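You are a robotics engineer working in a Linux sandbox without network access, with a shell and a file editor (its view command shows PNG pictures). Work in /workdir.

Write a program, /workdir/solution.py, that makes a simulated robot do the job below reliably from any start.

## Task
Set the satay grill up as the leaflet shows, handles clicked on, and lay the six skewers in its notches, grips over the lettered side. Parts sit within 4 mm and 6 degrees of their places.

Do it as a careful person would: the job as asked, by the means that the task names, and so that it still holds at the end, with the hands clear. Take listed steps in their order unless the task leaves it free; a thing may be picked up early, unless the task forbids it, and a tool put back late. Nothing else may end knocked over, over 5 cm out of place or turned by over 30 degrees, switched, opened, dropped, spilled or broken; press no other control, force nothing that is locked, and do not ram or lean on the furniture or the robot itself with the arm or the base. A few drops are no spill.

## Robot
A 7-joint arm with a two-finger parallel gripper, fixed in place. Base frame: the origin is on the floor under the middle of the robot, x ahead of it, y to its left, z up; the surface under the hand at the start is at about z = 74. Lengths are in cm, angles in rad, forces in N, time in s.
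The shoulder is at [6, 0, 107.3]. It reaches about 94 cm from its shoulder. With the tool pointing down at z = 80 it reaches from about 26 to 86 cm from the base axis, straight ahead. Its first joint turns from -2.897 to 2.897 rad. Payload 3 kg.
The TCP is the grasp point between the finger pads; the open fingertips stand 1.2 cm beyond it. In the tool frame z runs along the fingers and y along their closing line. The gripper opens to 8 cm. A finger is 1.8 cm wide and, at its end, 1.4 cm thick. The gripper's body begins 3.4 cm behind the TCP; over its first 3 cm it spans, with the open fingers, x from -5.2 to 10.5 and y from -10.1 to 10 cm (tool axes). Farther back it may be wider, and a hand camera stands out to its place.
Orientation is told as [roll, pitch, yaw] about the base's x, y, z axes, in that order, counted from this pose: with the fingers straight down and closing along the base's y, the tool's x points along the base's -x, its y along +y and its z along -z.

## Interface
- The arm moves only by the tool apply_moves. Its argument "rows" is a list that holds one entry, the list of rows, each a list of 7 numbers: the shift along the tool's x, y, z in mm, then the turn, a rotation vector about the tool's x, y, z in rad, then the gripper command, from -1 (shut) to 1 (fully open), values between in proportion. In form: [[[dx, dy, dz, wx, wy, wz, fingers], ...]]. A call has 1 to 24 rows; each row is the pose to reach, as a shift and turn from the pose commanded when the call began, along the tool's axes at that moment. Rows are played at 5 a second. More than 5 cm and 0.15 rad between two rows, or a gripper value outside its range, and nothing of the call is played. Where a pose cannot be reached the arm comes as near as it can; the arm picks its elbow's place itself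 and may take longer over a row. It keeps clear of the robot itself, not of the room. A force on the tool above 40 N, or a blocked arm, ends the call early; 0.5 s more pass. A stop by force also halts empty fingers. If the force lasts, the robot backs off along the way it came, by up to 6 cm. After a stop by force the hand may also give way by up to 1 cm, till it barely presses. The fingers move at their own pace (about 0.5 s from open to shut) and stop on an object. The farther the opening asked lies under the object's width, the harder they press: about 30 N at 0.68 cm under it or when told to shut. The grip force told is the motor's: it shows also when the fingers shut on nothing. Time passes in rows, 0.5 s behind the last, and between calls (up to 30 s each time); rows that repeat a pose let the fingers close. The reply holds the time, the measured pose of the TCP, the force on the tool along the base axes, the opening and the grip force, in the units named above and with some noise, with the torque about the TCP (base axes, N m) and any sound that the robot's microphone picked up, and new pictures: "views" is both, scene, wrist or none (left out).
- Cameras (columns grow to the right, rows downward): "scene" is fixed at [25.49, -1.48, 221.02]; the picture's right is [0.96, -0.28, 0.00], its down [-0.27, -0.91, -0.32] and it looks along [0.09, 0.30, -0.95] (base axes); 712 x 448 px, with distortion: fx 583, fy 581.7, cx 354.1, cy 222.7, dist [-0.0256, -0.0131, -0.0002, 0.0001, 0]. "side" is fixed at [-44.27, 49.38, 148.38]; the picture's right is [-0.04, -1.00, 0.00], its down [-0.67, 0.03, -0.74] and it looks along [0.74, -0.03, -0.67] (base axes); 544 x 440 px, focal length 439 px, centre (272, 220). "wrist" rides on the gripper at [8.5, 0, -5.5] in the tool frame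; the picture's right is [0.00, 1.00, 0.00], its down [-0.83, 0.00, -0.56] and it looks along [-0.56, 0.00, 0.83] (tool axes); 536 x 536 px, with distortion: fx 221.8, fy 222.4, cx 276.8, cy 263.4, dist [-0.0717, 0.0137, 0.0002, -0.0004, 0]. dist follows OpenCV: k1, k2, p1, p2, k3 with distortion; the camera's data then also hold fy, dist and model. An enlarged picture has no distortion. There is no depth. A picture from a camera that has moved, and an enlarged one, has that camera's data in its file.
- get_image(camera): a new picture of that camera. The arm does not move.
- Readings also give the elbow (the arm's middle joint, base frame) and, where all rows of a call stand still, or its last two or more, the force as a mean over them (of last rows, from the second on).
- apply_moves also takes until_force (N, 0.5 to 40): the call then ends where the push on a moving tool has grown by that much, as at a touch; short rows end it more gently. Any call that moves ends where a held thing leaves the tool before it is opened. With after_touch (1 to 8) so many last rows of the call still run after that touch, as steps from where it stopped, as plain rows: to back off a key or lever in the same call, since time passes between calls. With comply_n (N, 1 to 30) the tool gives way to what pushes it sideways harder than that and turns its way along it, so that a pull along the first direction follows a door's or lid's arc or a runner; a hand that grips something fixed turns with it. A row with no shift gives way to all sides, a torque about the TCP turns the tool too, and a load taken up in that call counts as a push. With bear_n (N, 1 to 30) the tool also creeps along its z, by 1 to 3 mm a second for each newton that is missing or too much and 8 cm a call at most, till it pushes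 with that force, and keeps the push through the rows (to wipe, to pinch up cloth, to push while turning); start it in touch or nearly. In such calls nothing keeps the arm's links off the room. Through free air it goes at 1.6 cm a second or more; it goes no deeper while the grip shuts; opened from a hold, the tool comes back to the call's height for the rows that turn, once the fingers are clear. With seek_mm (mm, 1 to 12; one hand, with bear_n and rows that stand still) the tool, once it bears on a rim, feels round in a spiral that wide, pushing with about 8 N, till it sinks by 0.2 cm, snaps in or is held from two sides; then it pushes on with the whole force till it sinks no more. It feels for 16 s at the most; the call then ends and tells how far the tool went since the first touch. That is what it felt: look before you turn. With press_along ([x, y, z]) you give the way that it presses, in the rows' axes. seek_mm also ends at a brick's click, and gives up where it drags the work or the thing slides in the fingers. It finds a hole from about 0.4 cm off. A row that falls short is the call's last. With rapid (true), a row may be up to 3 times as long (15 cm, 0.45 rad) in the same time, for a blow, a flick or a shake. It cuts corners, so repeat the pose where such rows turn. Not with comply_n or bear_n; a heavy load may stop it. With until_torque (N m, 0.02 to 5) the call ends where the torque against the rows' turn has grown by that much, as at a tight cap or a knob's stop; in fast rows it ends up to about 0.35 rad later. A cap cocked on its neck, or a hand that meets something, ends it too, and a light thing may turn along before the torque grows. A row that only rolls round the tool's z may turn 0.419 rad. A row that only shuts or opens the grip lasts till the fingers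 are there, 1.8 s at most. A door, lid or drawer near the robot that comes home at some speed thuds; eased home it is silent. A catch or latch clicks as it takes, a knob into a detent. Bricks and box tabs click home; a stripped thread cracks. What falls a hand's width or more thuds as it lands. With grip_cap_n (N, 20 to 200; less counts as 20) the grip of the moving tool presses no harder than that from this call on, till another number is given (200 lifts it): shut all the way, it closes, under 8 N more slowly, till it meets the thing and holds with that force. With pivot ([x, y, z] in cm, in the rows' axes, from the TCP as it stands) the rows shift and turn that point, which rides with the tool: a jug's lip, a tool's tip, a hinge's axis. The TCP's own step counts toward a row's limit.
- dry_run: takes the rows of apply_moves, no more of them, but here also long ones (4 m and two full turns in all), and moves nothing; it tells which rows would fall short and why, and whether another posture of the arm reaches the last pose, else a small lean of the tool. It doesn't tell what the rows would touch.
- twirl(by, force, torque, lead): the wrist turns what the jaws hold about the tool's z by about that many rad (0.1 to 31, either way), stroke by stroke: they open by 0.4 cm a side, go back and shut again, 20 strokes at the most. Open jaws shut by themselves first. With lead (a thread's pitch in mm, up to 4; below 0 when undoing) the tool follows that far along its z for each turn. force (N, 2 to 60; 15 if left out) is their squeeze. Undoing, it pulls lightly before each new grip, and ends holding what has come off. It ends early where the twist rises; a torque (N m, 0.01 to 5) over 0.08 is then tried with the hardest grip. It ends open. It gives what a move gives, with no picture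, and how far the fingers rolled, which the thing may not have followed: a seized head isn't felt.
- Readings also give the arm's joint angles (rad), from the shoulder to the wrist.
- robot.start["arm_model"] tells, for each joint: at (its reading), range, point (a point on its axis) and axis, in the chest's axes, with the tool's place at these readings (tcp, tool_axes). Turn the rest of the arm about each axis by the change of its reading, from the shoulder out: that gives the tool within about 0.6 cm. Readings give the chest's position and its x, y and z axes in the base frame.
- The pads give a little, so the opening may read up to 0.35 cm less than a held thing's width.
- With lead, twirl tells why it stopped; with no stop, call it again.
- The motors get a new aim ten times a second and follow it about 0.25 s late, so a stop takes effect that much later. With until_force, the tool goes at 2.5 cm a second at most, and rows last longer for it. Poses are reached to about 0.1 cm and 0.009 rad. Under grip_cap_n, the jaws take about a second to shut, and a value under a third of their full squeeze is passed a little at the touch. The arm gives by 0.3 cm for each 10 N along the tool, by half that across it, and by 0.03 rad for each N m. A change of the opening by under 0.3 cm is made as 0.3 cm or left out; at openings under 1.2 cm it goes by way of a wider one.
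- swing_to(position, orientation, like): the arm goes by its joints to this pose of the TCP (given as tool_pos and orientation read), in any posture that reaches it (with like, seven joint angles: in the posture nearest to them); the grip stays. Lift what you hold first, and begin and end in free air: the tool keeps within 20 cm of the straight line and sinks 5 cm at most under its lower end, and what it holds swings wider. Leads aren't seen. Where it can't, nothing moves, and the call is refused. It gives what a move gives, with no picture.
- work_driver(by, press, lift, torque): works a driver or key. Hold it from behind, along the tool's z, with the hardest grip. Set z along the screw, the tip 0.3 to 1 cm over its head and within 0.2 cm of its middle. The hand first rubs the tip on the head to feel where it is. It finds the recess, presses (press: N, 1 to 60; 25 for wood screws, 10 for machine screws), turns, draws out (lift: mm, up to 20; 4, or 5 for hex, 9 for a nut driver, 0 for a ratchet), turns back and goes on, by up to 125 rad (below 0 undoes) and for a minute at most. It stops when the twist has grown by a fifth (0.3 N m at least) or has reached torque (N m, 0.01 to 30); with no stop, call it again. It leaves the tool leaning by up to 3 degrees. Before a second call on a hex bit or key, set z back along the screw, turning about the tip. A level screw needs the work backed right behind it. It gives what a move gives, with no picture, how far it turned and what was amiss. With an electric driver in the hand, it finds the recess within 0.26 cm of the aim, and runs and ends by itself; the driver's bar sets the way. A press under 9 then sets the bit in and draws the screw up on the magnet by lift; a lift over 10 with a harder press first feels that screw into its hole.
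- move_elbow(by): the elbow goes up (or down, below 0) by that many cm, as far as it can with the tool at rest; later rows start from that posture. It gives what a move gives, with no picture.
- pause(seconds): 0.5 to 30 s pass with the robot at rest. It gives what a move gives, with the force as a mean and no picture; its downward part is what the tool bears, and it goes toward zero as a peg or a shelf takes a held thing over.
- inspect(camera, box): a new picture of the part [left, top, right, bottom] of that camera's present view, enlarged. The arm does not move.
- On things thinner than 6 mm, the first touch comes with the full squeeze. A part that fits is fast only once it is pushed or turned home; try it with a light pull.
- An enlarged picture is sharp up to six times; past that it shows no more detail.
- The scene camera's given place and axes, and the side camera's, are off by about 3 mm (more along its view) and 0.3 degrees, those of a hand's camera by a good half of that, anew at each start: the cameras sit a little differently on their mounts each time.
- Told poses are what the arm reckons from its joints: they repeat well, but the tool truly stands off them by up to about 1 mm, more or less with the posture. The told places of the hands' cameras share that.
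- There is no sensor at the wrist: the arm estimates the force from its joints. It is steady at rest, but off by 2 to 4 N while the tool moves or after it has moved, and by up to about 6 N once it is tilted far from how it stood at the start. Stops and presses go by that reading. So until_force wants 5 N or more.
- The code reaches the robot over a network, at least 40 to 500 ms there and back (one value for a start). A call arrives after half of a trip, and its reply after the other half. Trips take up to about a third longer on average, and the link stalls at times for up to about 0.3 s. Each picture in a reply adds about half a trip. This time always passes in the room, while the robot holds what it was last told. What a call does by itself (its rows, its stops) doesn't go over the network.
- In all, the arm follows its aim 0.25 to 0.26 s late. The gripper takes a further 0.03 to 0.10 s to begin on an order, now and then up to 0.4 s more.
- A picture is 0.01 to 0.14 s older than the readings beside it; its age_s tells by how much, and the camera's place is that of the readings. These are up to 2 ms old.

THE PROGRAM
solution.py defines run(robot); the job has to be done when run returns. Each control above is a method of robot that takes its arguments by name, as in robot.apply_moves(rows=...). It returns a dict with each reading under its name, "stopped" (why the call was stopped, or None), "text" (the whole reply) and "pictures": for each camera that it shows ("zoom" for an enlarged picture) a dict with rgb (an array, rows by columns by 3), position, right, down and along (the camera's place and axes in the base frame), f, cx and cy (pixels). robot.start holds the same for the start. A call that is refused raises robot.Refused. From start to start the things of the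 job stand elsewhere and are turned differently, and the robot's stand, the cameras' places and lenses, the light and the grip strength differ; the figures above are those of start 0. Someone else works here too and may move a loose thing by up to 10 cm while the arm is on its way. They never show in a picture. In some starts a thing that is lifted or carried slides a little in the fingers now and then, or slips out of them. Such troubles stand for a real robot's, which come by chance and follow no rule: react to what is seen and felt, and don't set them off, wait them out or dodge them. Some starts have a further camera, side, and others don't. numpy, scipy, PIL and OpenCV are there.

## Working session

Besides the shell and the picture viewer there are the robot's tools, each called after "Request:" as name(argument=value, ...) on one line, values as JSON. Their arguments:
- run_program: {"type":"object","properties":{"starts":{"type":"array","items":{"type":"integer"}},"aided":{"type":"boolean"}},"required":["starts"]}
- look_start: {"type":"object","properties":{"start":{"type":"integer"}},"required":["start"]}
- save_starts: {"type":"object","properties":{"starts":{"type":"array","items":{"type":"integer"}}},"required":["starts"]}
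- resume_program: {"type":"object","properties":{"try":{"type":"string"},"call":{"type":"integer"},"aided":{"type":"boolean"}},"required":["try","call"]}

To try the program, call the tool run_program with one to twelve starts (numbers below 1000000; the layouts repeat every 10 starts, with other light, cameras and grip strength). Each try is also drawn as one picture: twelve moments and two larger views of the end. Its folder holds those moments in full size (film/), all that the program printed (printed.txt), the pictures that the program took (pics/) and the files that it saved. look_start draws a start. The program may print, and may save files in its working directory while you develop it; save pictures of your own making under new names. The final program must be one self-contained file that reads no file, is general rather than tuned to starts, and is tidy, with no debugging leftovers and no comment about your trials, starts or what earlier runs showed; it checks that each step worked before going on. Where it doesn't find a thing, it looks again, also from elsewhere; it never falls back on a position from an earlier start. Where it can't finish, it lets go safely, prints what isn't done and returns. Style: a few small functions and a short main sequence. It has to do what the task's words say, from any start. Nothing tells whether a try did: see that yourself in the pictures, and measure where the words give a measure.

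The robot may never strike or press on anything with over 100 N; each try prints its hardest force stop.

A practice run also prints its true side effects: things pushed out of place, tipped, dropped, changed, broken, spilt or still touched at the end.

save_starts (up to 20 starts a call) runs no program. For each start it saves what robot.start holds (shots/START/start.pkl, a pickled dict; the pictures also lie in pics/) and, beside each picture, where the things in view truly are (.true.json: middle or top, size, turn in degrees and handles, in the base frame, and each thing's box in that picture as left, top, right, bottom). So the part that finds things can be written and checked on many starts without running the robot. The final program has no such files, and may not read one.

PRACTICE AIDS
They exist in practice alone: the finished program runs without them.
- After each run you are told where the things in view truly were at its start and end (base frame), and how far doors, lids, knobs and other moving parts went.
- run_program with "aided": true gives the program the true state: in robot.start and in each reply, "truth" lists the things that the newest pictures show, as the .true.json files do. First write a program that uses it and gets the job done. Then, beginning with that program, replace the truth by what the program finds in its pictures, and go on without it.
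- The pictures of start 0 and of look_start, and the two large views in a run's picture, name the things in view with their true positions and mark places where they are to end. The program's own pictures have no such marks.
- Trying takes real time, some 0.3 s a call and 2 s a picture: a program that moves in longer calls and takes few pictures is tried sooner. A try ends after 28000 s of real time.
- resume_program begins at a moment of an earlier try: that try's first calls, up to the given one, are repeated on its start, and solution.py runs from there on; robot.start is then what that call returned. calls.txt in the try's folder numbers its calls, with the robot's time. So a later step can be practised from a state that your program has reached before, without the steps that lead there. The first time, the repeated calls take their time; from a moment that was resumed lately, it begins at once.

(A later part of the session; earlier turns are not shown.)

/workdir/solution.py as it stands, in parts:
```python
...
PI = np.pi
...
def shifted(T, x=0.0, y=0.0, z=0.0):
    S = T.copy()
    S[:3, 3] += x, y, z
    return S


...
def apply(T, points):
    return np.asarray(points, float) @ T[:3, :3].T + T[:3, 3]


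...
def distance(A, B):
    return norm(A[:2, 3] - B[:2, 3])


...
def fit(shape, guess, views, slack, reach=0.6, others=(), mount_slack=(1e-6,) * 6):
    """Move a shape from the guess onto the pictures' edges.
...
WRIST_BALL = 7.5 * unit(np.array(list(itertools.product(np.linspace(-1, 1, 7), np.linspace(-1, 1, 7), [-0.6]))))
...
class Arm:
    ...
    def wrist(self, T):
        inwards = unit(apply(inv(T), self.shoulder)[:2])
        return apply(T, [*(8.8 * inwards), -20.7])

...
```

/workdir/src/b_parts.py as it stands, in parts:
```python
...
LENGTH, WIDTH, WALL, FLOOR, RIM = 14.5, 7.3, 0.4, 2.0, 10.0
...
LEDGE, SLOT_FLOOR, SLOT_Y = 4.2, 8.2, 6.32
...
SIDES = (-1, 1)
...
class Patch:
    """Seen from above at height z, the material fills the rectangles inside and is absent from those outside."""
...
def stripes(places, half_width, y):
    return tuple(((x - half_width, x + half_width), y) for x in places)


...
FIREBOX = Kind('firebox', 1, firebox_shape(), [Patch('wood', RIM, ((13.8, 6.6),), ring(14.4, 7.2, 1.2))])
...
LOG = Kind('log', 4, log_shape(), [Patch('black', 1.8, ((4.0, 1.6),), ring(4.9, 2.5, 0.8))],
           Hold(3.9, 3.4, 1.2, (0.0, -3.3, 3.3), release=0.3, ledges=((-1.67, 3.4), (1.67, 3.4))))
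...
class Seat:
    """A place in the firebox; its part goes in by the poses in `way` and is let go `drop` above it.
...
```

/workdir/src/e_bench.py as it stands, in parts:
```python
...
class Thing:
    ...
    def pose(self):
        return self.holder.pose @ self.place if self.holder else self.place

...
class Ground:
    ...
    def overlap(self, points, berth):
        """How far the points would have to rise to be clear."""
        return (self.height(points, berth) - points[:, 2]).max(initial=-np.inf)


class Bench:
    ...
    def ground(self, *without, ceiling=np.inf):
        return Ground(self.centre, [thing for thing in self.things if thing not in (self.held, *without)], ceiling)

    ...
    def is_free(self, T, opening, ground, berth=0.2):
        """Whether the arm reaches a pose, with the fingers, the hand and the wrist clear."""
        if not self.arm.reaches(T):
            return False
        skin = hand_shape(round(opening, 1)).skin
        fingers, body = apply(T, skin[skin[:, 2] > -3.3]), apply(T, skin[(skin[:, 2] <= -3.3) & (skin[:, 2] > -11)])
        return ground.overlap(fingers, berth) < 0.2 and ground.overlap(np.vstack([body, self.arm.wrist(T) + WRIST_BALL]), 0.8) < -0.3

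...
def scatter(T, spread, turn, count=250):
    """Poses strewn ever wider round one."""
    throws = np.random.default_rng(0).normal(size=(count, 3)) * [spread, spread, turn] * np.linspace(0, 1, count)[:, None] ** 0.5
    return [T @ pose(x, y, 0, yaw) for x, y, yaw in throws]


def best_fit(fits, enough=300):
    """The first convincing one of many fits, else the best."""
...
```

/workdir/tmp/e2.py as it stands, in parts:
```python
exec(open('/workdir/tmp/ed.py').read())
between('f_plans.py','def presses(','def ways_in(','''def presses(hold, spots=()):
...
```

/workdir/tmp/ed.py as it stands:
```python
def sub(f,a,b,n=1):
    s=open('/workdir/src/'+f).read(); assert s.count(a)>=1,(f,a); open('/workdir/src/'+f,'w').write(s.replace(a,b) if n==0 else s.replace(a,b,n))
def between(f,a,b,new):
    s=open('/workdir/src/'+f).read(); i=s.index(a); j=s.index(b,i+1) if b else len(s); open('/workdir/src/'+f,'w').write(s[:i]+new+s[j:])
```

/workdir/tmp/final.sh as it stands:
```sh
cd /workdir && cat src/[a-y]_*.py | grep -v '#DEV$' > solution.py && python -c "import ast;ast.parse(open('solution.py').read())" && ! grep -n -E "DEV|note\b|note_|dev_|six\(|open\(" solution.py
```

```bash
cd /workdir; cat src/e_bench.py
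```

```text
# ---------------------------------------------------------------- what stands where

# How far a pose may be off, along and about the thing's own axes.
FIRM = [0.1, 0.1, 0.03, 0.005, 0.005, 0.01]
SLID = [0.5, 0.1, 0.6, 0.02, 0.1, 0.015]
FLAT = [1, 1, 0.03, 0.005, 0.005, 0.1]
PROPPED = [1, 1, 0.15, 0.005, 0.02, 0.1]
ASKEW = [1, 1, 1, 0.2, 0.15, 0.1]

# How far a held part may tilt between the fingers.
SAG = 13 * DEG


@dataclass(eq=False)
class Thing:
    """A thing at a place, which is counted from its holder if it stands in one; `home` is where it was first seen.

    It is `confirmed` when it was missed and then found at that same place, so that it is merely hard to see from close by.
    """
    kind: Kind
    place: np.ndarray = None
    holder: 'Thing' = None
    seat: Seat = None
    home: np.ndarray = None
    was_lost: bool = False
    confirmed: bool = False

    @property
    def pose(self):
        return self.holder.pose @ self.place if self.holder else self.place

    def put(self, T, holder=None, seat=None):
        self.place, self.holder, self.seat = inv(holder.pose) @ T if holder else T, holder, seat

    @property
    def grip_point(self):
        """The middle of the top of the piece that it is held by."""
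        return apply(self.pose, [self.kind.hold.along[0], 0, self.kind.hold.top])


class Ground:
    """The height of the table and of the things on it, cell by cell, leaving out what hangs higher than `ceiling`."""
    CELL, CELLS = 0.2, 800

    def __init__(self, centre, things, ceiling=np.inf):
        self.origin = centre[:2] - self.CELL * self.CELLS / 2
        self.tops = {0: np.full((self.CELLS,) * 2, centre[2], np.float32)}
        for thing in things:
            for solid, planes in zip(thing.kind.shape.solids, thing.kind.shape.planes):
                corners = apply(thing.pose, solid.corners)
                if corners[:, 2].min() < centre[2] + ceiling:
                    self.stamp(corners, planes @ inv(thing.pose))

    def cells(self, points):
        return np.clip(np.round((points[..., :2] - self.origin) / self.CELL).astype(int), 0, self.CELLS - 1)

    def stamp(self, corners, planes):
        low, high = self.cells(corners.min(axis=0) - 0.5), self.cells(corners.max(axis=0) + 0.5)
        x, y = (self.origin[i] + self.CELL * np.arange(low[i], high[i]) for i in (0, 1))
        top, bottom = np.inf, -np.inf
        for nx, ny, nz, offset in planes:
            z = (0.08 * np.hypot(nx, ny) - offset - nx * x[:, None] - ny * y) / (nz or 1e-9)
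            top, bottom = (np.minimum(top, z), bottom) if nz >= 0 else (top, np.maximum(bottom, z))
        patch = self.tops[0][low[0]:high[0], low[1]:high[1]]
        patch[:] = np.where((top >= bottom) & (top > patch), top, patch)

    def height(self, points, berth=0):
        """The greatest height within `berth` of each point; a berth below zero pares the things down instead."""
        if berth not in self.tops:
            disc = cv2.getStructuringElement(cv2.MORPH_ELLIPSE, (2 * round(abs(berth) / self.CELL) + 1,) * 2)
            self.tops[berth] = (cv2.dilate if berth > 0 else cv2.erode)(self.tops[0], disc)
        return self.tops[berth][tuple(np.moveaxis(self.cells(points), -1, 0))]

    def overlap(self, points, berth):
        """How far the points would have to rise to be clear."""
        return (self.height(points, berth) - points[:, 2]).max(initial=-np.inf)


class Bench:
    """The arm, and what it knows about the things before it."""

    def __init__(self, robot):
        self.arm = Arm(robot)
        self.box, self.things, self.table = Thing(FIREBOX), [], []
        self.missing = [Thing(kind) for kind in (LEAFLET, BOARD, STAND, GRATE, HANDLE, LOG, SHRIMP, VEGETABLE)
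                        for _ in range(kind.count)]
        self.held = self.grip = self.taken_from = None
        self.bumps = []
        self.centre = np.array([*self.arm.tool[:2, 3], TABLE])

    def loose(self, kind):
        return [thing for thing in self.things if thing.kind is kind and not thing.seat]

    def empty(self, seats):
        return [seat for seat in seats if all(thing.seat is not seat for thing in self.things)]

    def forget(self, thing):
        """Mark a thing as one that has to be looked for."""
        thing.put(thing.pose)
        thing.was_lost = True
        self.things.remove(thing)
        self.missing.append(thing)

    def enter(self, thing, T):
        """Mark a missing thing as found; the stand brings its rails, and takes back one that has dropped into it."""
        thing.confirmed = thing.was_lost and distance(T, thing.pose) < 0.8
        thing.put(T)
        self.missing.remove(thing)
        self.things.append(thing)
        if thing.home is None:
            thing.home = T
            self.things += [Thing(RAIL, slot, thing) for slot in STAND_SLOTS if thing.kind is STAND]
        for stand, slot in itertools.product(self.loose(STAND), STAND_SLOTS) if thing.kind is RAIL else ():
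            x, y, z = apply(inv(stand.pose @ slot), T[:3, 3])
            if np.hypot(y, z) < 0.7:
                thing.put(stand.pose @ slot @ pose(x), stand)

    def over_box(self, thing):
        return (np.abs(apply(inv(self.box.pose), thing.pose[:3, 3])[:2]) < [PEG_X + 1, WIDTH]).all()

    def overhang(self, point):
        """How far a point lies outside the stretch of table that things have been seen to stand on."""
        return (ConvexHull(self.table).equations @ [*point, 1]).max()

    def ground(self, *without, ceiling=np.inf):
        return Ground(self.centre, [thing for thing in self.things if thing not in (self.held, *without)], ceiling)

    def neighbours(self, thing):
        """Shapes and poses of what may hide a thing's edges."""
        rails = [(RAIL.shape, thing.pose @ slot) for slot in STAND_SLOTS if thing.kind is STAND and thing not in self.things]
        return rails + [(other.kind.shape, other.pose) for other in self.things if other is not thing
                        and other.kind not in (LEAFLET, BOARD) and distance(other.pose, thing.pose) < 35]

    def is_free(self, T, opening, ground, berth=0.2):
        """Whether the arm reaches a pose, with the fingers, the hand and the wrist clear."""
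        if not self.arm.reaches(T):
            return False
        skin = hand_shape(round(opening, 1)).skin
        fingers, body = apply(T, skin[skin[:, 2] > -3.3]), apply(T, skin[(skin[:, 2] <= -3.3) & (skin[:, 2] > -11)])
        return ground.overlap(fingers, berth) < 0.2 and ground.overlap(np.vstack([body, self.arm.wrist(T) + WRIST_BALL]), 0.8) < -0.3

    def safe_height(self, T, opening, ground):
        """How high the tool has to pass over a pose to clear everything, also if the held part sags in the fingers."""
        load = apply(inv(self.grip), self.held.kind.shape.skin) if self.held else np.zeros((0, 3))
        sagged = load + np.outer(SAG * np.abs(load[:, 0]), [0, 0, 1])
        cloud = np.vstack([apply(T, hand_shape(round(opening, 1)).skin), apply(T, load), self.arm.wrist(T) + WRIST_BALL])
        return T[2, 3] + max(0, self.centre[2] + 5 - cloud[:, 2].min(), 1.5 + ground.overlap(cloud, 2.0),
                             0.5 + ground.overlap(apply(T, sagged), 2.0))

    def travel(self, T, opening=8):
        """Go to a pose: straight up, round the shoulder no higher than is needed, and straight down.

        Empty fingers take the given opening once they are up.
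        """
        arm, ground = self.arm, self.ground()
        opening = arm.asked_opening if self.held else opening
        path = arm.arc(arm.tool, T)
        z = ndimage.maximum_filter1d([self.safe_height(P, max(arm.opening, opening), ground) for P in path], 3)
        z = np.minimum(np.maximum.accumulate(z), np.maximum.accumulate(z[::-1])[::-1])
        path = [shifted(P, z=height - P[2, 3]) for P, height in zip(path, z)]
        legs = [[P for A, B in zip(path, path[1:]) for P in arm.line(A, B, 3.5)]]
        legs = [arm.line(arm.tool, path[0], 2.0)] + legs + [arm.line(path[-1], T, 2.0)]
        for leg in legs:
            if norm(step_between(arm.tool, leg[-1]) * [1, 1, 1, 15, 15, 15]) > 0.3 and not arm.follow(leg):
                raise Trouble(f'the arm was stopped on its way ({arm.reply["stopped"]})')
            arm.asked_opening = opening

    def straighten(self):
        """Bring the elbow back on top if it has wandered off sideways."""
        arm = self.arm
        if abs(arm.reply['joint angles'][2]) > 1.2:
            bearing = arm.polar(self.box.pose)[0]
            self.travel(arm.from_polar(bearing, 45, self.centre[2] + 34))
            note('STRAIGHTEN', arm.reply['joint angles']); DEV['calls'] += 1  #DEV
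            arm.command(arm.robot.swing_to, position=arm.reply['tool_pos'], orientation=arm.reply['orientation'],
                        like=[bearing, 0, 0, 2.3, 0, 1.1, 0])

    def look_from(self, T):
        self.travel(T)
        return self.arm.look()

    # ------------------------------------------------------------ finding the firebox

    def find_box(self):
        """Spot the firebox, from other places if need be, and measure it; returns the views taken."""
        arm = self.arm
        bearing, _, z = arm.polar(arm.tool)[:3]
        for turn in (0, -0.7, 0.7, -1.3, 1.3, 0.1):
            if turn:
                self.travel(arm.from_polar(np.clip(bearing + turn, -1.8, 1.8), 45, max(z, TABLE + 34)))
            spots = [spot for name in ('scene', 'wrist') for spot in Chart(arm.look(name), self.centre, 70).spot(FIREBOX, 0.75)]
            if spots:
                self.box.put(max(spots, key=lambda spot: spot[0])[1])
                self.things, self.centre = [self.box], self.box.pose[:3, 3].copy()
                if views := self.measure_box():
                    return views
        raise Trouble('the firebox was not found')

    def measure_box(self):
        """Fit the firebox and the hand camera's mount together; returns the views taken, or None if that fails."""
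        arm, box = self.arm, self.box
        bearing = arm.polar(box.pose)[0]
        views = [self.look_from(tool_at(*self.centre + [0, 0, height], bearing + twist) @ pose(9))
                 for twist, height in ((-1.5, 26), (0, 20), (1.5, 26), (3.1, 21))]
        spots = Chart(views[0], self.centre, 30).spot(FIREBOX)[:1]
        found = max((fit(FIREBOX.shape, T, views, [2, 2, 0.1, 1e-4, 1e-4, 0.1], 1.6) for T in [box.pose, *(T for _, T in spots)]),
                    key=lambda found: found.support)
        note('rough box', found, FIREBOX)  #DEV
        box.put(max((found.pose, found.pose @ pose(yaw=PI)), key=lambda T: lettering(T, views)))
        if not (found.good(0.25) and (rim := self.feel_rim())):
            return None
        found = fit(FIREBOX.shape, pose(*box.pose[:2, 3], rim - RIM, heading(box.pose)), views,
                    [1, 1, 0.01, 1e-4, 1e-4, 0.1], 0.8, mount_slack=[0.2] * 3 + [0.004] * 3)
        note('box', found, FIREBOX, six(arm.cameras['wrist'].mount))  #DEV
        box.put(found.pose)
        self.centre = box.pose[:3, 3].copy()
        return views

    def feel_rim(self):
        """The height of the rim, by a light touch; None if it is not felt."""
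        arm = self.arm
        rim = max((apply(self.box.pose, [0, side * (WIDTH - WALL / 2), RIM]) for side in SIDES), key=lambda point: norm(point[:2]))
        self.travel(tips_at(*rim + [0, 0, 1.0], heading(arm.tool @ DOWN)), 0)
        arm.rise(-2.0, 0.1, until_force=6)
        return arm.tool[2, 3] - FINGERTIP if arm.reply['stopped'] else None

    def view_box(self, twist=0.0):
        """Look down into the firebox and bring its place up to date, hunting for it if it has been moved."""
        arm, box = self.arm, self.box
        yaw = min((heading(box.pose) + side * PI / 2 for side in SIDES), key=lambda yaw: abs(wrap(yaw - arm.polar(box.pose)[0])))
        view = self.look_from(tool_at(*box.pose[:3, 3] + [0, 0, RIM + 13], yaw + twist))
        if self.held:
            self.held.put(arm.tool @ inv(self.grip))
        if not self.refit_box(view):
            found = best_fit(fit(FIREBOX.shape, T, [view], [2, 2, 0.01, 1e-4, 1e-4, 0.1], 2.0) for T in scatter(box.pose, 7, 0.3))
            note('HUNTED box', found, FIREBOX)  #DEV
            if not found.good(0.3):
                raise Trouble('the firebox is not where it was')
            box.put(found.pose)
        return view

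    def refit_box(self, view):
        """Trim the firebox's place; returns False if the view shows that it is not there."""
        found = fit(FIREBOX.shape, self.box.pose, [view], [0.2, 0.2, 0.03, 1e-4, 1e-4, 0.005], 0.5, self.neighbours(self.box))
        note('refit box', found, FIREBOX)  #DEV
        if found.good(0.4, 60):
            self.box.put(found.pose)
        return found.support >= 0.5 or found.points < 60

    def refit_load(self):
        """See how the held part sits in the fingers, and where the firebox is."""
        thing = self.held
        if not self.arm.grips(thing.kind.hold.width):
            raise Trouble(f'the {thing.kind.name} has slipped')
        view = self.arm.look()
        thing.put(self.arm.tool @ inv(self.grip))
        found = fit_sparingly(thing.kind.shape, thing.pose, [view], [(FIRM, 0.3), (SLID, 1.2)], self.neighbours(thing))
        note('load', found, thing.kind, 'moved', inv(thing.pose) @ found.pose)  #DEV
        if found.good(0.4):
            thing.put(found.pose)
            self.grip = inv(found.pose) @ self.arm.tool
        return self.refit_box(view)

    # ------------------------------------------------------------ finding the loose things

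    def search(self, views=()):
        """Look for the missing things: round the place of one that was lost, then over the whole table."""
        arm = self.arm
        for lost in [thing for thing in self.missing if thing.place is not None][:1]:
            close = [self.look_from(T) for T in self.viewpoints(lost.pose)]
            self.take_stock(close)
            if lost in self.missing and close:
                self.rummage(lost, close)
        for turns, radius, height in (((-0.55, 0.55), 52, 36), ((-1.0, 0, 1.0), 46, 30)):
            if not any(thing.kind.hold for thing in self.missing):
                break
            views, bearings = list(views), arm.polar(self.box.pose)[0] + np.array(turns)
            for bearing in min(bearings, bearings[::-1], key=lambda order: abs(order[0] - arm.polar(arm.tool)[0])):
                views += [self.look_from(arm.from_polar(bearing, radius, self.centre[2] + height)), arm.look('scene')]
            self.take_stock(views)

    def viewpoints(self, T):
        """Three poses from which the hand's camera looks at a place from different sides."""
        bearing, radius = self.arm.polar(T)[:2]
        ground = self.ground()
        poses = [self.arm.from_polar(bearing, np.clip(radius, 32, 60), self.centre[2] + 22, twist) @ pose(4)
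                 for twist in np.linspace(-1.3, 2.5, 9)]
        poses = [T for T in poses if self.is_free(T, 8, ground)]
        return poses[::max((len(poses) - 1) // 2, 1)]

    def take_stock(self, views):
        """Place the missing things that these views show."""
        charts = [Chart(view, self.centre, min(65, 1.3 * (view.eye[2] - self.centre[2]) + distance(view.frame, self.box.pose)))
                  for view in views]
        close = [view for view in views if view.camera is self.arm.cameras['wrist']]
        for kind in dict.fromkeys(thing.kind for thing in self.missing):
            spots = sorted((spot for chart in charts for spot in self.sightings(kind, chart)), key=lambda spot: -spot[0])
            finds = [(score, self.refit(Thing(kind, self.at_rest(kind, T)), close, 1.6))
                     for score, T in apart(spots)[:kind.count + 5] if not self.taken(kind, T)]
            note('finds', kind, [(round(score, 2), round(found.support, 2), found.points) for score, found in finds])  #DEV
            for score, found in sorted(finds, key=lambda find: -find[0] - find[1].support):
                wanted = [thing for thing in self.missing if thing.kind is kind]
                if wanted and found.good(max(0.4, 1.15 - score)) and not self.taken(kind, found.pose):
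                    self.enter(wanted[0], found.pose)
                    note('seen', found, kind)  #DEV
        self.table += [corner[:2] for thing in self.things for corner in apply(thing.pose, thing.kind.shape.solids[0].corners)]

    def rummage(self, thing, views):
        """Hunt for a lost thing round its last place; a rail may stand or lie, and may have knocked its stand."""
        for stand in self.loose(STAND):
            if (found := self.refit(stand, views, 1.5)).good(0.7, 60):
                stand.put(found.pose)
        kinds = (RAIL, FALLEN_RAIL) if thing.kind in (RAIL, FALLEN_RAIL) else (thing.kind,)
        finds = [(kind, best_fit(self.hunt(kind, level(thing.pose), views, self.neighbours(thing)))) for kind in kinds]
        kind, found = max(finds, key=lambda find: find[1].support)
        for k, f in finds: note('RUMMAGED', f, k)  #DEV
        if found.good(0.65, 100):
            thing.kind = kind
            resting = self.refit(thing, views, 1.0, self.at_rest(kind, found.pose))
            note('resting', resting, kind)  #DEV
            self.enter(thing, resting.pose if resting.support > found.support - 0.1 else found.pose)

    def hunt(self, kind, around, views, others):
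        """Fits on top of whatever lies round a place; then the best of them again, shifted lengthwise or turned about."""
        ground, shape, tried = self.ground(), kind.shape, []

        def fit_at(T):
            found = fit(shape, T, views, ASKEW, 2.0, others)
            sunk = apply(found.pose, shape.skin)[:, 2].min() < self.centre[2] - 0.4
            tried.append(replace(found, support=0.0) if sunk or self.taken(kind, found.pose) else found)
            return tried[-1]

        def fit_on_top(T):
            return fit_at(shifted(T, z=ground.overlap(apply(T, shape.skin), 0)))

        yield from map(fit_on_top, scatter(around, 5, 0.6))
        for found in sorted(tried, key=Fit.merit)[-5:]:
            yield from (fit_on_top(level(found.pose) @ pose(x, yaw=yaw)) for x in np.arange(-9, 10, 1.5) for yaw in (0, PI))
        best = max(tried, key=Fit.merit)
        yield from (fit_at(best.pose @ pose(notches * NOTCH_STEP)) for notches in (-2, -1, 1, 2))

    def taken(self, kind, T, but=None):
        """Whether a thing of that kind is known to lie there already."""
        offsets = [inv(thing.pose) @ T for thing in self.things if thing.kind is kind and thing is not but]
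        length, width, _ = kind.shape.corners.max(axis=0)
        return any(abs(D[0, 3]) < length and abs(D[1, 3]) < min(width + 0.8, 2.2)
                   and abs(np.sin(PI * heading(D) / kind.period)) < 0.3 for D in offsets)

    def sightings(self, kind, chart):
        """Spots that are neither behind the firebox or leaflet nor under the robot."""
        screens = [(thing.kind.shape, thing.pose) for thing in self.things
                   if thing.kind in (FIREBOX, LEAFLET) and thing.kind is not kind]
        return [(score, T) for score, T in (chart.spot(kind) if kind.patches else ())
                if self.arm.polar(T)[1] > 20 and chart.view.clear_to(T[:3, 3] + [0, 0, 2.5], screens)]

    def at_rest(self, kind, T):
        """A thing at a spot; a skewer's food and its grip each lie on the table or on the board."""
        T = pose(*T[:2, 3], self.centre[2] + kind.rest, heading(T))
        for board in self.loose(BOARD) if kind.rest else ():
            ends = apply(inv(board.pose) @ T, [[-1.5, 0, 0], [kind.hold.along[0], 0, 0]])
            food, grip = BOARD_SIZE[2] * (np.abs(ends[:, :2]) < BOARD_SIZE[:2]).all(axis=1)
            T = shifted(T, z=food) @ pose(pitch=max(grip - food - 0.2, 0) / -kind.hold.along[0])
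        return T

    def refit(self, thing, views, reach, guess=None):
        """Fit a thing near its place or a guess; with several views a part may also turn out to lie askew."""
        trials = [(PROPPED if thing.kind.rest else FLAT, reach)] + [(ASKEW, 2.0)] * bool(len(views) > 1 and thing.kind.hold)
        return fit_sparingly(thing.kind.shape, thing.pose if guess is None else guess, views, trials, self.neighbours(thing))

    def likely_fits(self, thing, view):
        """Fits of a thing at its place, then at spots nearby that look like it and hold no other of its kind."""
        yield self.refit(thing, [view], 1.0)
        for _, T in self.sightings(thing.kind, Chart(view, [*thing.pose[:2, 3], self.centre[2]], 26))[:3]:
            T = T @ pose(yaw=thing.kind.period * round(wrap(heading(thing.pose) - heading(T)) / thing.kind.period))
            unmoved = distance(T, thing.pose) < 2 and abs(wrap(heading(T) - heading(thing.pose))) < 0.1
            if distance(T, thing.pose) < 14 and not (thing.was_lost and unmoved):
                found = self.refit(thing, [view], 1.0, self.at_rest(thing.kind, T))
                if not any(self.taken(thing.kind, place, thing) for place in (T, found.pose)):
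                    yield found

    def locate(self, thing, view):
        """Find a thing in a close view; if it is not at its place or near it, it is missed from now on."""
        if thing.holder:
            self.locate(thing.holder, view)
        found = best_fit(self.likely_fits(thing, view), 40)
        note('locate', found, thing.kind)  #DEV
        if found.good(0.5):
            thing.put(found.pose, thing.holder)
        elif not thing.confirmed:
            self.forget(thing)
            raise Trouble(f'the {thing.kind.name} is not where it was')


def scatter(T, spread, turn, count=250):
    """Poses strewn ever wider round one."""
    throws = np.random.default_rng(0).normal(size=(count, 3)) * [spread, spread, turn] * np.linspace(0, 1, count)[:, None] ** 0.5
    return [T @ pose(x, y, 0, yaw) for x, y, yaw in throws]


def best_fit(fits, enough=300):
    """The first convincing one of many fits, else the best."""
    tried = []
    for found in fits:
        if found.good(0.84, enough / 2):
            return found
        tried.append(found)
    return max(tried, key=lambda found: found.merit(enough))


def apart(spots):
    """The spots, less those that lie on an earlier one."""
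    return [(score, T) for i, (score, T) in enumerate(spots) if all(distance(T, U) > 2 for _, U in spots[:i])]


def lettering(box, views):
    """How much print there is on the firebox's -y wall."""
    view = min(views, key=lambda view: apply(inv(box), view.eye)[1])
    x, z = np.meshgrid(np.arange(-10, 10, 0.1), np.arange(3.2, 8.8, 0.2))
    light = view.colours(apply(box, np.stack([x, np.full_like(x, -WIDTH), z], -1)))[..., 0]
    return np.std(light - ndimage.uniform_filter1d(light, 30, axis=1))


def hole_contrast(handle, view, side):
    """How dark the places of the two peg holes are on a side of a handle, or on its top (side 0)."""
    x, y = np.meshgrid(np.arange(-3.6, 3.6, 0.1), np.arange(-0.5, 0.6, 0.1))
    face = handle @ pose(z=1.15, roll=-side * PI / 2) @ pose(z=1.15)
    light = view.colours(apply(face, np.stack([x, y, 0 * x], -1)))[..., 0]
    darkness = np.median(light, axis=1, keepdims=True) - light
    return min(darkness[np.abs(x - end * PEG_Y) < 0.5].max() for end in SIDES)
```

```bash
cd /workdir; awk '{ if (length($0) > 128) print FILENAME": "FNR": "length($0)": "$0 }' src/[a-y]_*.py | grep -v '#DEV$'; cat src/c_seeing.py
```

```text
src/b_parts.py: 167: 131:              [Patch('black', 0.5, stripes((-5.0, -1.67, 1.67, 5.0), 0.35, 13.5), stripes((-6.7, -3.33, 0, 3.33, 6.7), 0.5, 13.5))],
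src/b_parts.py: 198: 130: LOG_SEATS = [Seat(LOG, pose(side * x, 0, LEDGE + 0.6, PI / 2), drop) for x, drop in ((9.33, 0.05), (3.85, 1.1)) for side in SIDES]
src/b_parts.py: 204: 129: # A fallen rail is tipped over the edge of the rail stand's blocks, with one fingertip on the table and one on the stand's plate.
src/c_seeing.py: 171: 129:     change, noise = (norm((c[:, 2:] - c[:, :-2]) * [1, 1.2, 1], axis=2) for c in (colour, (taps[:2] - taps[3:]).sum(axis=0) / 4))
src/e_bench.py: 142: 133:         return ground.overlap(fingers, berth) < 0.2 and ground.overlap(np.vstack([body, self.arm.wrist(T) + WRIST_BALL]), 0.8) < -0.3
src/e_bench.py: 208: 130:         found = max((fit(FIREBOX.shape, T, views, [2, 2, 0.1, 1e-4, 1e-4, 0.1], 1.6) for T in [box.pose, *(T for _, T in spots)]),
src/e_bench.py: 224: 131:         rim = max((apply(self.box.pose, [0, side * (WIDTH - WALL / 2), RIM]) for side in SIDES), key=lambda point: norm(point[:2]))
src/e_bench.py: 232: 129:         yaw = min((heading(box.pose) + side * PI / 2 for side in SIDES), key=lambda yaw: abs(wrap(yaw - arm.polar(box.pose)[0])))
src/e_bench.py: 237: 130:             found = best_fit(fit(FIREBOX.shape, T, [view], [2, 2, 0.01, 1e-4, 1e-4, 0.1], 2.0) for T in scatter(box.pose, 7, 0.3))
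src/e_bench.py: 398: 129:     throws = np.random.default_rng(0).normal(size=(count, 3)) * [spread, spread, turn] * np.linspace(0, 1, count)[:, None] ** 0.5
src/g_job.py: 11: 136:         if distance(plan.tool, planned) > 1 or not bench.is_free(shifted(plan.tool, z=0.2), plan.opening - 0.2, bench.ground(thing), 0):
src/g_job.py: 181: 130:     path = [shifted(arm.tool, *handle.pose[:3, :3] @ [0, side * y, -z]) for y, z in ((0, 0), (0, 0.35), (1.0, 0.45), (2.0, 0.75))]


# ---------------------------------------------------------------- pictures

def ramp(value, low, high):
    return np.clip((value - low) / (high - low), 0, 1)


def likeness(material, colour):
    """How well colours (log brightness, log red/green, log green/blue) suit a material, 0 to 1."""
    _, red, yellow = np.moveaxis(colour, -1, 0)
    if material == 'teal':
        return ramp(-red, 0.06, 0.2) * ramp(yellow, 0.5, 0.3)
    if material == 'brown':
        return ramp(red - 0.5 * yellow, 0.06, 0.14)
    if material == 'bamboo':
        return ramp(yellow - 0.7 * red, 0.08, 0.2) * ramp(red, -0.1, 0)
    if material == 'wood':
        return ramp(red, 0.05, 0.12) * ramp(yellow, 0.11, 0.2)
    if material == 'green':
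        return ramp(-red, 0.08, 0.2) * ramp(yellow, 0.25, 0.45)
    if material == 'orange':
        return ramp(red, 0.1, 0.2) * ramp(yellow, 0.15, 0.3) * ramp(yellow - 2.5 * red, 0.1, -0.1)
    if material == 'food':
        return ramp(np.hypot(red, yellow), 0.18, 0.32)
    return ramp(np.hypot(red, yellow), 0.2, 0.1)


@dataclass
class Camera:
    """What has been learnt about a camera: the error of its told pose, and its colour cast."""
    mount: np.ndarray = field(default_factory=lambda: np.eye(4))
    greys: list = field(default_factory=list)

    @property
    def cast(self):
        return np.r_[0, np.median(self.greys[:7], axis=0)]


class View:
    """A picture with its geometry; `hidden` lists (shape, pose) of what rides in front of the lens."""

    def __init__(self, picture, camera, hidden=()):
        self.picture, self.camera, self.hidden = picture, camera, list(hidden)
        axes = np.column_stack([picture['right'], picture['down'], picture['along']])
        self.told = step_pose(np.r_[picture['position'], Rotation.from_matrix(axes).as_rotvec()])
        rgb = picture['rgb'].astype(np.float32) + 4
        red, green, blue = cv2.split(np.log(cv2.GaussianBlur(rgb, (0, 0), 0.8)))
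        self.image = cv2.merge([np.log(cv2.GaussianBlur(rgb.mean(axis=2), (0, 0), 0.6)), red - green, green - blue])
        camera.greys.append(np.percentile(self.image[::4, ::4, 1:], 20, axis=(0, 1)))

    @property
    def frame(self):
        return self.told @ self.camera.mount

    @property
    def eye(self):
        return self.frame[:3, 3]

    def project(self, points):
        """Pixel positions; far outside the picture for points that the lens does not take in."""
        local = apply(inv(self.frame), points)
        depth = np.maximum(local[..., 2], 1e-3)
        x, y = np.clip(local[..., 0] / depth, -2, 2), np.clip(local[..., 1] / depth, -2, 2)
        k1, k2, p1, p2, k3 = self.picture.get('dist', np.zeros(5))
        r2 = x * x + y * y
        gain = 1 + r2 * (k1 + r2 * (k2 + r2 * k3))
        u = self.picture['f'] * (x * gain + 2 * p1 * x * y + p2 * (r2 + 2 * x * x)) + self.picture['cx']
        v = self.picture.get('fy', self.picture['f']) * (y * gain + p1 * (r2 + 2 * y * y) + 2 * p2 * x * y) + self.picture['cy']
        return np.where(((r2 < 3.5) & (depth > 1))[..., None], np.stack([u, v], -1) - 0.5, -1000.0)

    def sees(self, points, margin=3):
        pixel = self.project(points)
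        return ((pixel > margin) & (pixel < np.array(self.image.shape[1::-1]) - 1 - margin)).all(axis=-1)

    def clear_to(self, point, others):
        """Whether nothing that is known stands between the lens and a point."""
        return all(shape.entries(T, self.eye, [point]).min() > 1 for shape, T in [*self.hidden, *others])

    def colours(self, points):
        """The colours at a two-dimensional array of points."""
        pixel = self.project(points).astype(np.float32)
        return cv2.remap(self.image, pixel, None, cv2.INTER_LINEAR, borderMode=cv2.BORDER_REPLICATE) - self.camera.cast


# ---------------------------------------------------------------- spotting things

CELL = 0.4


class Chart:
    """A view redrawn as seen from straight above, over a square about a centre."""

    def __init__(self, view, centre, half):
        self.view, self.layers = view, {}
        steps = np.arange(-half, half, CELL)
        self.grid = np.stack([*np.meshgrid(centre[0] + steps, centre[1] + steps), np.full((len(steps),) * 2, centre[2])], -1)

    def layer(self, material, z):
        """How much each cell at that height looks like the material."""
        if (material, z) not in self.layers:
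            points = self.grid + [0, 0, z]
            colour = self.view.colours(points).astype(np.float32)
            window = np.ones((int((13 if material == 'black' else 6.2) / CELL) | 1,) * 2)
            darkness = cv2.morphologyEx(colour[..., 0], cv2.MORPH_BLACKHAT, window)
            if material == 'ink':
                suits = ramp(darkness, 0.1, 0.35)
            elif material == 'white':
                backdrop = colour[..., 0] + darkness
                suits = ramp(backdrop - cv2.blur(backdrop, window.shape), 0, 0.05)
            elif material == 'black':
                suits = ramp(darkness, 0.4, 0.85) * ramp(np.hypot(colour[..., 1], colour[..., 2]), 0.3, 0.18)
            elif material == 'brown':
                suits = ramp(darkness, 0.15, 0.35) * likeness('brown', colour)
            else:
                suits = likeness(material, colour)
            self.layers[material, z] = (suits * self.view.sees(points)).astype(np.float32)
        return self.layers[material, z]

    def spot(self, kind, least=0.3):
        """The places that look like this kind of thing, as (score, pose), best first."""
        best, best_yaw = np.zeros((2, *self.grid.shape[:2]))
        turns = int(kind.period * min(np.ptp(kind.shape.corners[:, :2], axis=0).max(), 22) / 1.4)
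        for yaw in np.arange(turns) * kind.period / turns:
            scores = [cv2.filter2D(self.layer(patch.material, patch.z), -1, stencil(patch, yaw))
                      for patch in kind.patches]
            score = np.prod(np.maximum(scores, 0.03), axis=0) ** (1 / len(scores))
            best_yaw[score > best], best = yaw, np.maximum(best, score)
        peaks = np.nonzero((best > least) & (best == ndimage.maximum_filter(best, int(4 / CELL))))
        spots = [(score, pose(*point + [0, 0, kind.rest], yaw))
                 for score, point, yaw in zip(best[peaks], self.grid[peaks], best_yaw[peaks])]
        return sorted(spots, key=lambda spot: -spot[0])


@lru_cache(2048)
def stencil(patch, yaw):
    """The filter that takes the mean inside a turned patch less the mean outside it."""
    size = max(np.hypot(max(np.abs(span(x))), max(np.abs(span(y)))) for x, y in patch.inside + patch.outside)
    steps = CELL * np.arange(-int(size / CELL) - 1, int(size / CELL) + 2)
    turned = (steps[None] + 1j * steps[:, None]) * np.exp(-1j * yaw)

    def within(value, extent):
        low, high = span(extent)
        return ramp(np.minimum(value - low, high - value), -CELL / 2, CELL / 2)

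    def mean(rectangles):
        cover = sum(within(turned.real, x) * within(turned.imag, y) for x, y in rectangles)
        return cover / max(np.sum(cover), 1)

    return (mean(patch.inside) - 1.8 * mean(patch.outside)).astype(np.float32)


# ---------------------------------------------------------------- fitting shapes to edges

NOISE, FAINT = 4, 0.07


def edge_candidates(view, shape, T, reach, others):
    """For each outline point: how a step of the part or camera moves it, and the edges found across it."""
    point, along, out, material = shape.outline(T, view.eye, [*view.hidden, *others])
    seen = view.sees(point, 6)
    point, along, out, material = point[seen], along[seen], out[seen], material[seen]
    if len(point) == 0:
        return np.zeros((0, 12)), np.zeros((0, 41)), np.zeros((0, 41)), np.zeros(0)
    pixel = 0.02 / norm(view.project(point + 0.02 * out) - view.project(point), axis=1)
    stride = np.maximum(0.7 * pixel, reach / 20)[:, None]
    offset = stride * np.arange(-23, 24)
    line = point[:, None] + offset[..., None] * out[:, None]
    taps = np.array([view.colours(line + k * along[:, None]) for k in (-0.24, -0.12, 0, 0.12, 0.24)])
    colour = taps.mean(axis=0)
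    change, noise = (norm((c[:, 2:] - c[:, :-2]) * [1, 1.2, 1], axis=2) for c in (colour, (taps[:2] - taps[3:]).sum(axis=0) / 4))
    before, middle, after = change[:, 1:-3], change[:, 2:-2], change[:, 3:-1]
    peak = (middle >= before) & (middle > after)
    offset = offset[:, 3:-3] + peak * stride * 0.5 * (after - before) / np.maximum(2 * middle - before - after, 1e-6)
    faint = np.clip(NOISE * np.median(noise, axis=1, keepdims=True), FAINT, 0.25)
    strength = peak * middle ** 2 / (middle ** 2 + faint ** 2)
    for name in set(material):
        own = colour[material == name]
        strength[material == name] *= np.maximum(*(edge_likeness(name, own[:, k:k - 6], own[:, 6:]) for k in (0, 1)))
    levers = []
    for frame, sign in ((T, 1), (view.frame, -1)):
        normal = sign * out @ frame[:3, :3]
        levers += [normal, np.cross(apply(inv(frame), point), normal)]
    return np.hstack(levers), offset, strength, pixel


def edge_likeness(material, inside, outside):
    """How well the colours on the two sides of an edge suit the material, 0 to 1."""
    brighter = ramp(outside[..., 0] - inside[..., 0], 0.05, 0.35)
    if material in ('steel', 'sheet', 'paper', 'white'):
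        return 1
    if material == 'black':
        return brighter * (0.4 + 0.6 * likeness('plain', inside))
    if material == 'charcoal':
        return (0.7 + 0.3 * brighter) * (0.3 + 0.7 * likeness('plain', inside))
    if material == 'crease':
        return 0.3 + 0.7 * likeness('plain', inside) * likeness('plain', outside)
    return likeness(material, inside) * (1 - 0.7 * likeness(material, outside))


def vote(lever, offset, strength, slack, reach):
    """The step within reach that brings the most outline points onto edges, found by sampling round the best so far."""
    dice = np.random.default_rng(0).normal(size=(6, 500, 6))
    stride, rows = (offset[:, -1] - offset[:, 0]) / 40, np.arange(len(lever))
    spread = np.minimum(slack, 0.5 * reach / np.sqrt((lever ** 2).mean(axis=0) + 1e-9))
    merit = ndimage.gaussian_filter1d(ndimage.maximum_filter1d(strength, 3), 1.2, mode='constant')
    best = np.zeros((1, 6))
    for throw, width in zip(dice, (1, 0.7, 0.5, 0.3, 0.2, 0.1)):
        steps = np.vstack([best, np.resize(best, throw.shape) + throw * spread * width])
        columns = np.clip(np.round(steps @ lever.T / stride).astype(int) + 20, 0, 40)
        score = merit[rows, columns].mean(axis=1) - 0.008 * ((steps / slack) ** 2).sum(axis=1)
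        best = steps[np.argsort(-score)[:25]]
    return best[0]


@dataclass
class Fit:
    pose: np.ndarray
    support: float
    points: int

    def good(self, support=0.5, points=20):
        return self.support >= support and self.points >= points

    def merit(self, enough=300):
        return self.support ** 2 * min(self.points, enough)


def fit(shape, guess, views, slack, reach=0.6, others=(), mount_slack=(1e-6,) * 6):
    """Move a shape from the guess onto the pictures' edges.

    The slack says how far each of the six freedoms (in the shape's axes) is likely to be off.
    With mount_slack the camera's mount is corrected along with it.
    """
    T, camera = guess, views[0].camera
    mount = camera.mount
    stiffness = 1 / np.r_[slack, mount_slack] ** 2
    for reach in (reach, reach / 2, min(reach / 4, 0.2)):
        found = [edge_candidates(view, shape, T, reach, others) for view in views]
        lever, offset, strength, pixel = (np.concatenate(column) for column in zip(*found))
        if len(pixel) < 8:
            return Fit(guess, 0.0, len(pixel))
        drift = np.r_[step_between(guess, T), step_between(mount, camera.mount)]
        step, rows = np.zeros(12), np.arange(len(pixel))
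        if T is guess:
            step[:6] = vote(lever[:, :6], offset, strength, slack, reach)
        for share in (0.25, 0.2, 0.15, 0.15):
            window = np.hypot(share * reach, 1.2 * pixel)
            score = strength * np.exp(-0.5 * ((offset - (lever @ step)[:, None]) / window[:, None]) ** 2)
            best = score.argmax(axis=1)
            weight = score[rows, best] / (pixel ** 2 + 0.06 ** 2) * min(1, 40 * len(views) / len(pixel))
            step = np.linalg.solve((lever.T * weight) @ lever + np.diag(stiffness),
                                   lever.T @ (weight * offset[rows, best]) - stiffness * drift)
        T = T @ step_pose(step[:6])
        camera.mount = camera.mount @ step_pose(step[6:])
    near = np.abs(offset - (lever @ step)[:, None]) < (1.2 * pixel + 0.04)[:, None]
    return Fit(T, float(ramp((strength * near).max(axis=1), 0.15, 0.45).mean()), len(pixel))


def fit_sparingly(shape, guess, views, trials, others):
    """Fit with each (slack, reach) in turn; a freer fit counts only where it is clearly better."""
    best = None
    for slack, reach in trials:
        found = fit(shape, guess, views, slack, reach, others)
        note('   trial', found)  #DEV
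        if not best or found.good(max(best.support + 0.18, 0.5), 0.7 * best.points):
            best = found
        if best.good(0.82):
            break
    return best
```

```bash
cd /workdir; cat > tmp/e1.py <<'EOF'
exec(open('/workdir/tmp/ed.py').read())
sub('b_parts.py', '''             [Patch('black', 0.5, stripes((-5.0, -1.67, 1.67, 5.0), 0.35, 13.5), stripes((-6.7, -3.33, 0, 3.33, 6.7), 0.5, 13.5))],
''', '''             [Patch('black', 0.5, stripes((-5.0, -1.67, 1.67, 5.0), 0.35, 13.5),
                    stripes((-6.7, -3.33, 0, 3.33, 6.7), 0.5, 13.5))],
''')
sub('b_parts.py', '''LOG_SEATS = [Seat(LOG, pose(side * x, 0, LEDGE + 0.6, PI / 2), drop) for x, drop in ((9.33, 0.05), (3.85, 1.1)) for side in SIDES]
''', '''LOG_SEATS = [Seat(LOG, pose(side * x, 0, LEDGE + 0.6, PI / 2), drop)
             for x, drop in ((9.33, 0.05), (3.85, 1.1)) for side in SIDES]
''')
sub('e_bench.py', '''        return ground.overlap(fingers, berth) < 0.2 and ground.overlap(np.vstack([body, self.arm.wrist(T) + WRIST_BALL]), 0.8) < -0.3
''', '''        body = np.vstack([body, self.arm.wrist(T) + WRIST_BALL])
        return ground.overlap(fingers, berth) < 0.2 and ground.overlap(body, 0.8) < -0.3
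''')
sub('e_bench.py', '''        found = max((fit(FIREBOX.shape, T, views, [2, 2, 0.1, 1e-4, 1e-4, 0.1], 1.6) for T in [box.pose, *(T for _, T in spots)]),
                    key=lambda found: found.support)
''', '''        fits = [fit(FIREBOX.shape, T, views, [2, 2, 0.1, 1e-4, 1e-4, 0.1], 1.6) for T in [box.pose, *(T for _, T in spots)]]
        found = max(fits, key=lambda found: found.support)
''')
sub('e_bench.py', '''        rim = max((apply(self.box.pose, [0, side * (WIDTH - WALL / 2), RIM]) for side in SIDES), key=lambda point: norm(point[:2]))
''', '''        rims = apply(self.box.pose, [[0, side * (WIDTH - WALL / 2), RIM] for side in SIDES])
        rim = max(rims, key=lambda point: norm(point[:2]))
''')
sub('e_bench.py', '''            found = best_fit(fit(FIREBOX.shape, T, [view], [2, 2, 0.01, 1e-4, 1e-4, 0.1], 2.0) for T in scatter(box.pose, 7, 0.3))
''', '''            found = best_fit(fit(FIREBOX.shape, T, [view], [2, 2, 0.01, 1e-4, 1e-4, 0.1], 2.0)
                             for T in scatter(box.pose, 7, 0.3))
''')
sub('g_job.py', '''        if distance(plan.tool, planned) > 1 or not bench.is_free(shifted(plan.tool, z=0.2), plan.opening - 0.2, bench.ground(thing), 0):
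            return False
''', '''        if distance(plan.tool, planned) > 1:
            return False
        if not bench.is_free(shifted(plan.tool, z=0.2), plan.opening - 0.2, bench.ground(thing), 0):
            return False
''')
sub('g_job.py', '''    path = [shifted(arm.tool, *handle.pose[:3, :3] @ [0, side * y, -z]) for y, z in ((0, 0), (0, 0.35), (1.0, 0.45), (2.0, 0.75))]
''', '''    path = [shifted(arm.tool, *handle.pose[:3, :3] @ [0, side * y, -z])
            for y, z in ((0, 0), (0, 0.35), (1.0, 0.45), (2.0, 0.75))]
''')
EOF
python3 tmp/e1.py; sh tmp/final.sh; cp solution.py old/final_v3.py; rm -rf old/src_v11; cp -r src old/src_v11; wc -l solution.py; cd /workdir && python3 -c "import solution; print('ok')"; diff old/final_v2.py old/final_v3.py | grep -c '^[<>]'
```

```text
1726 solution.py
ok
218
```

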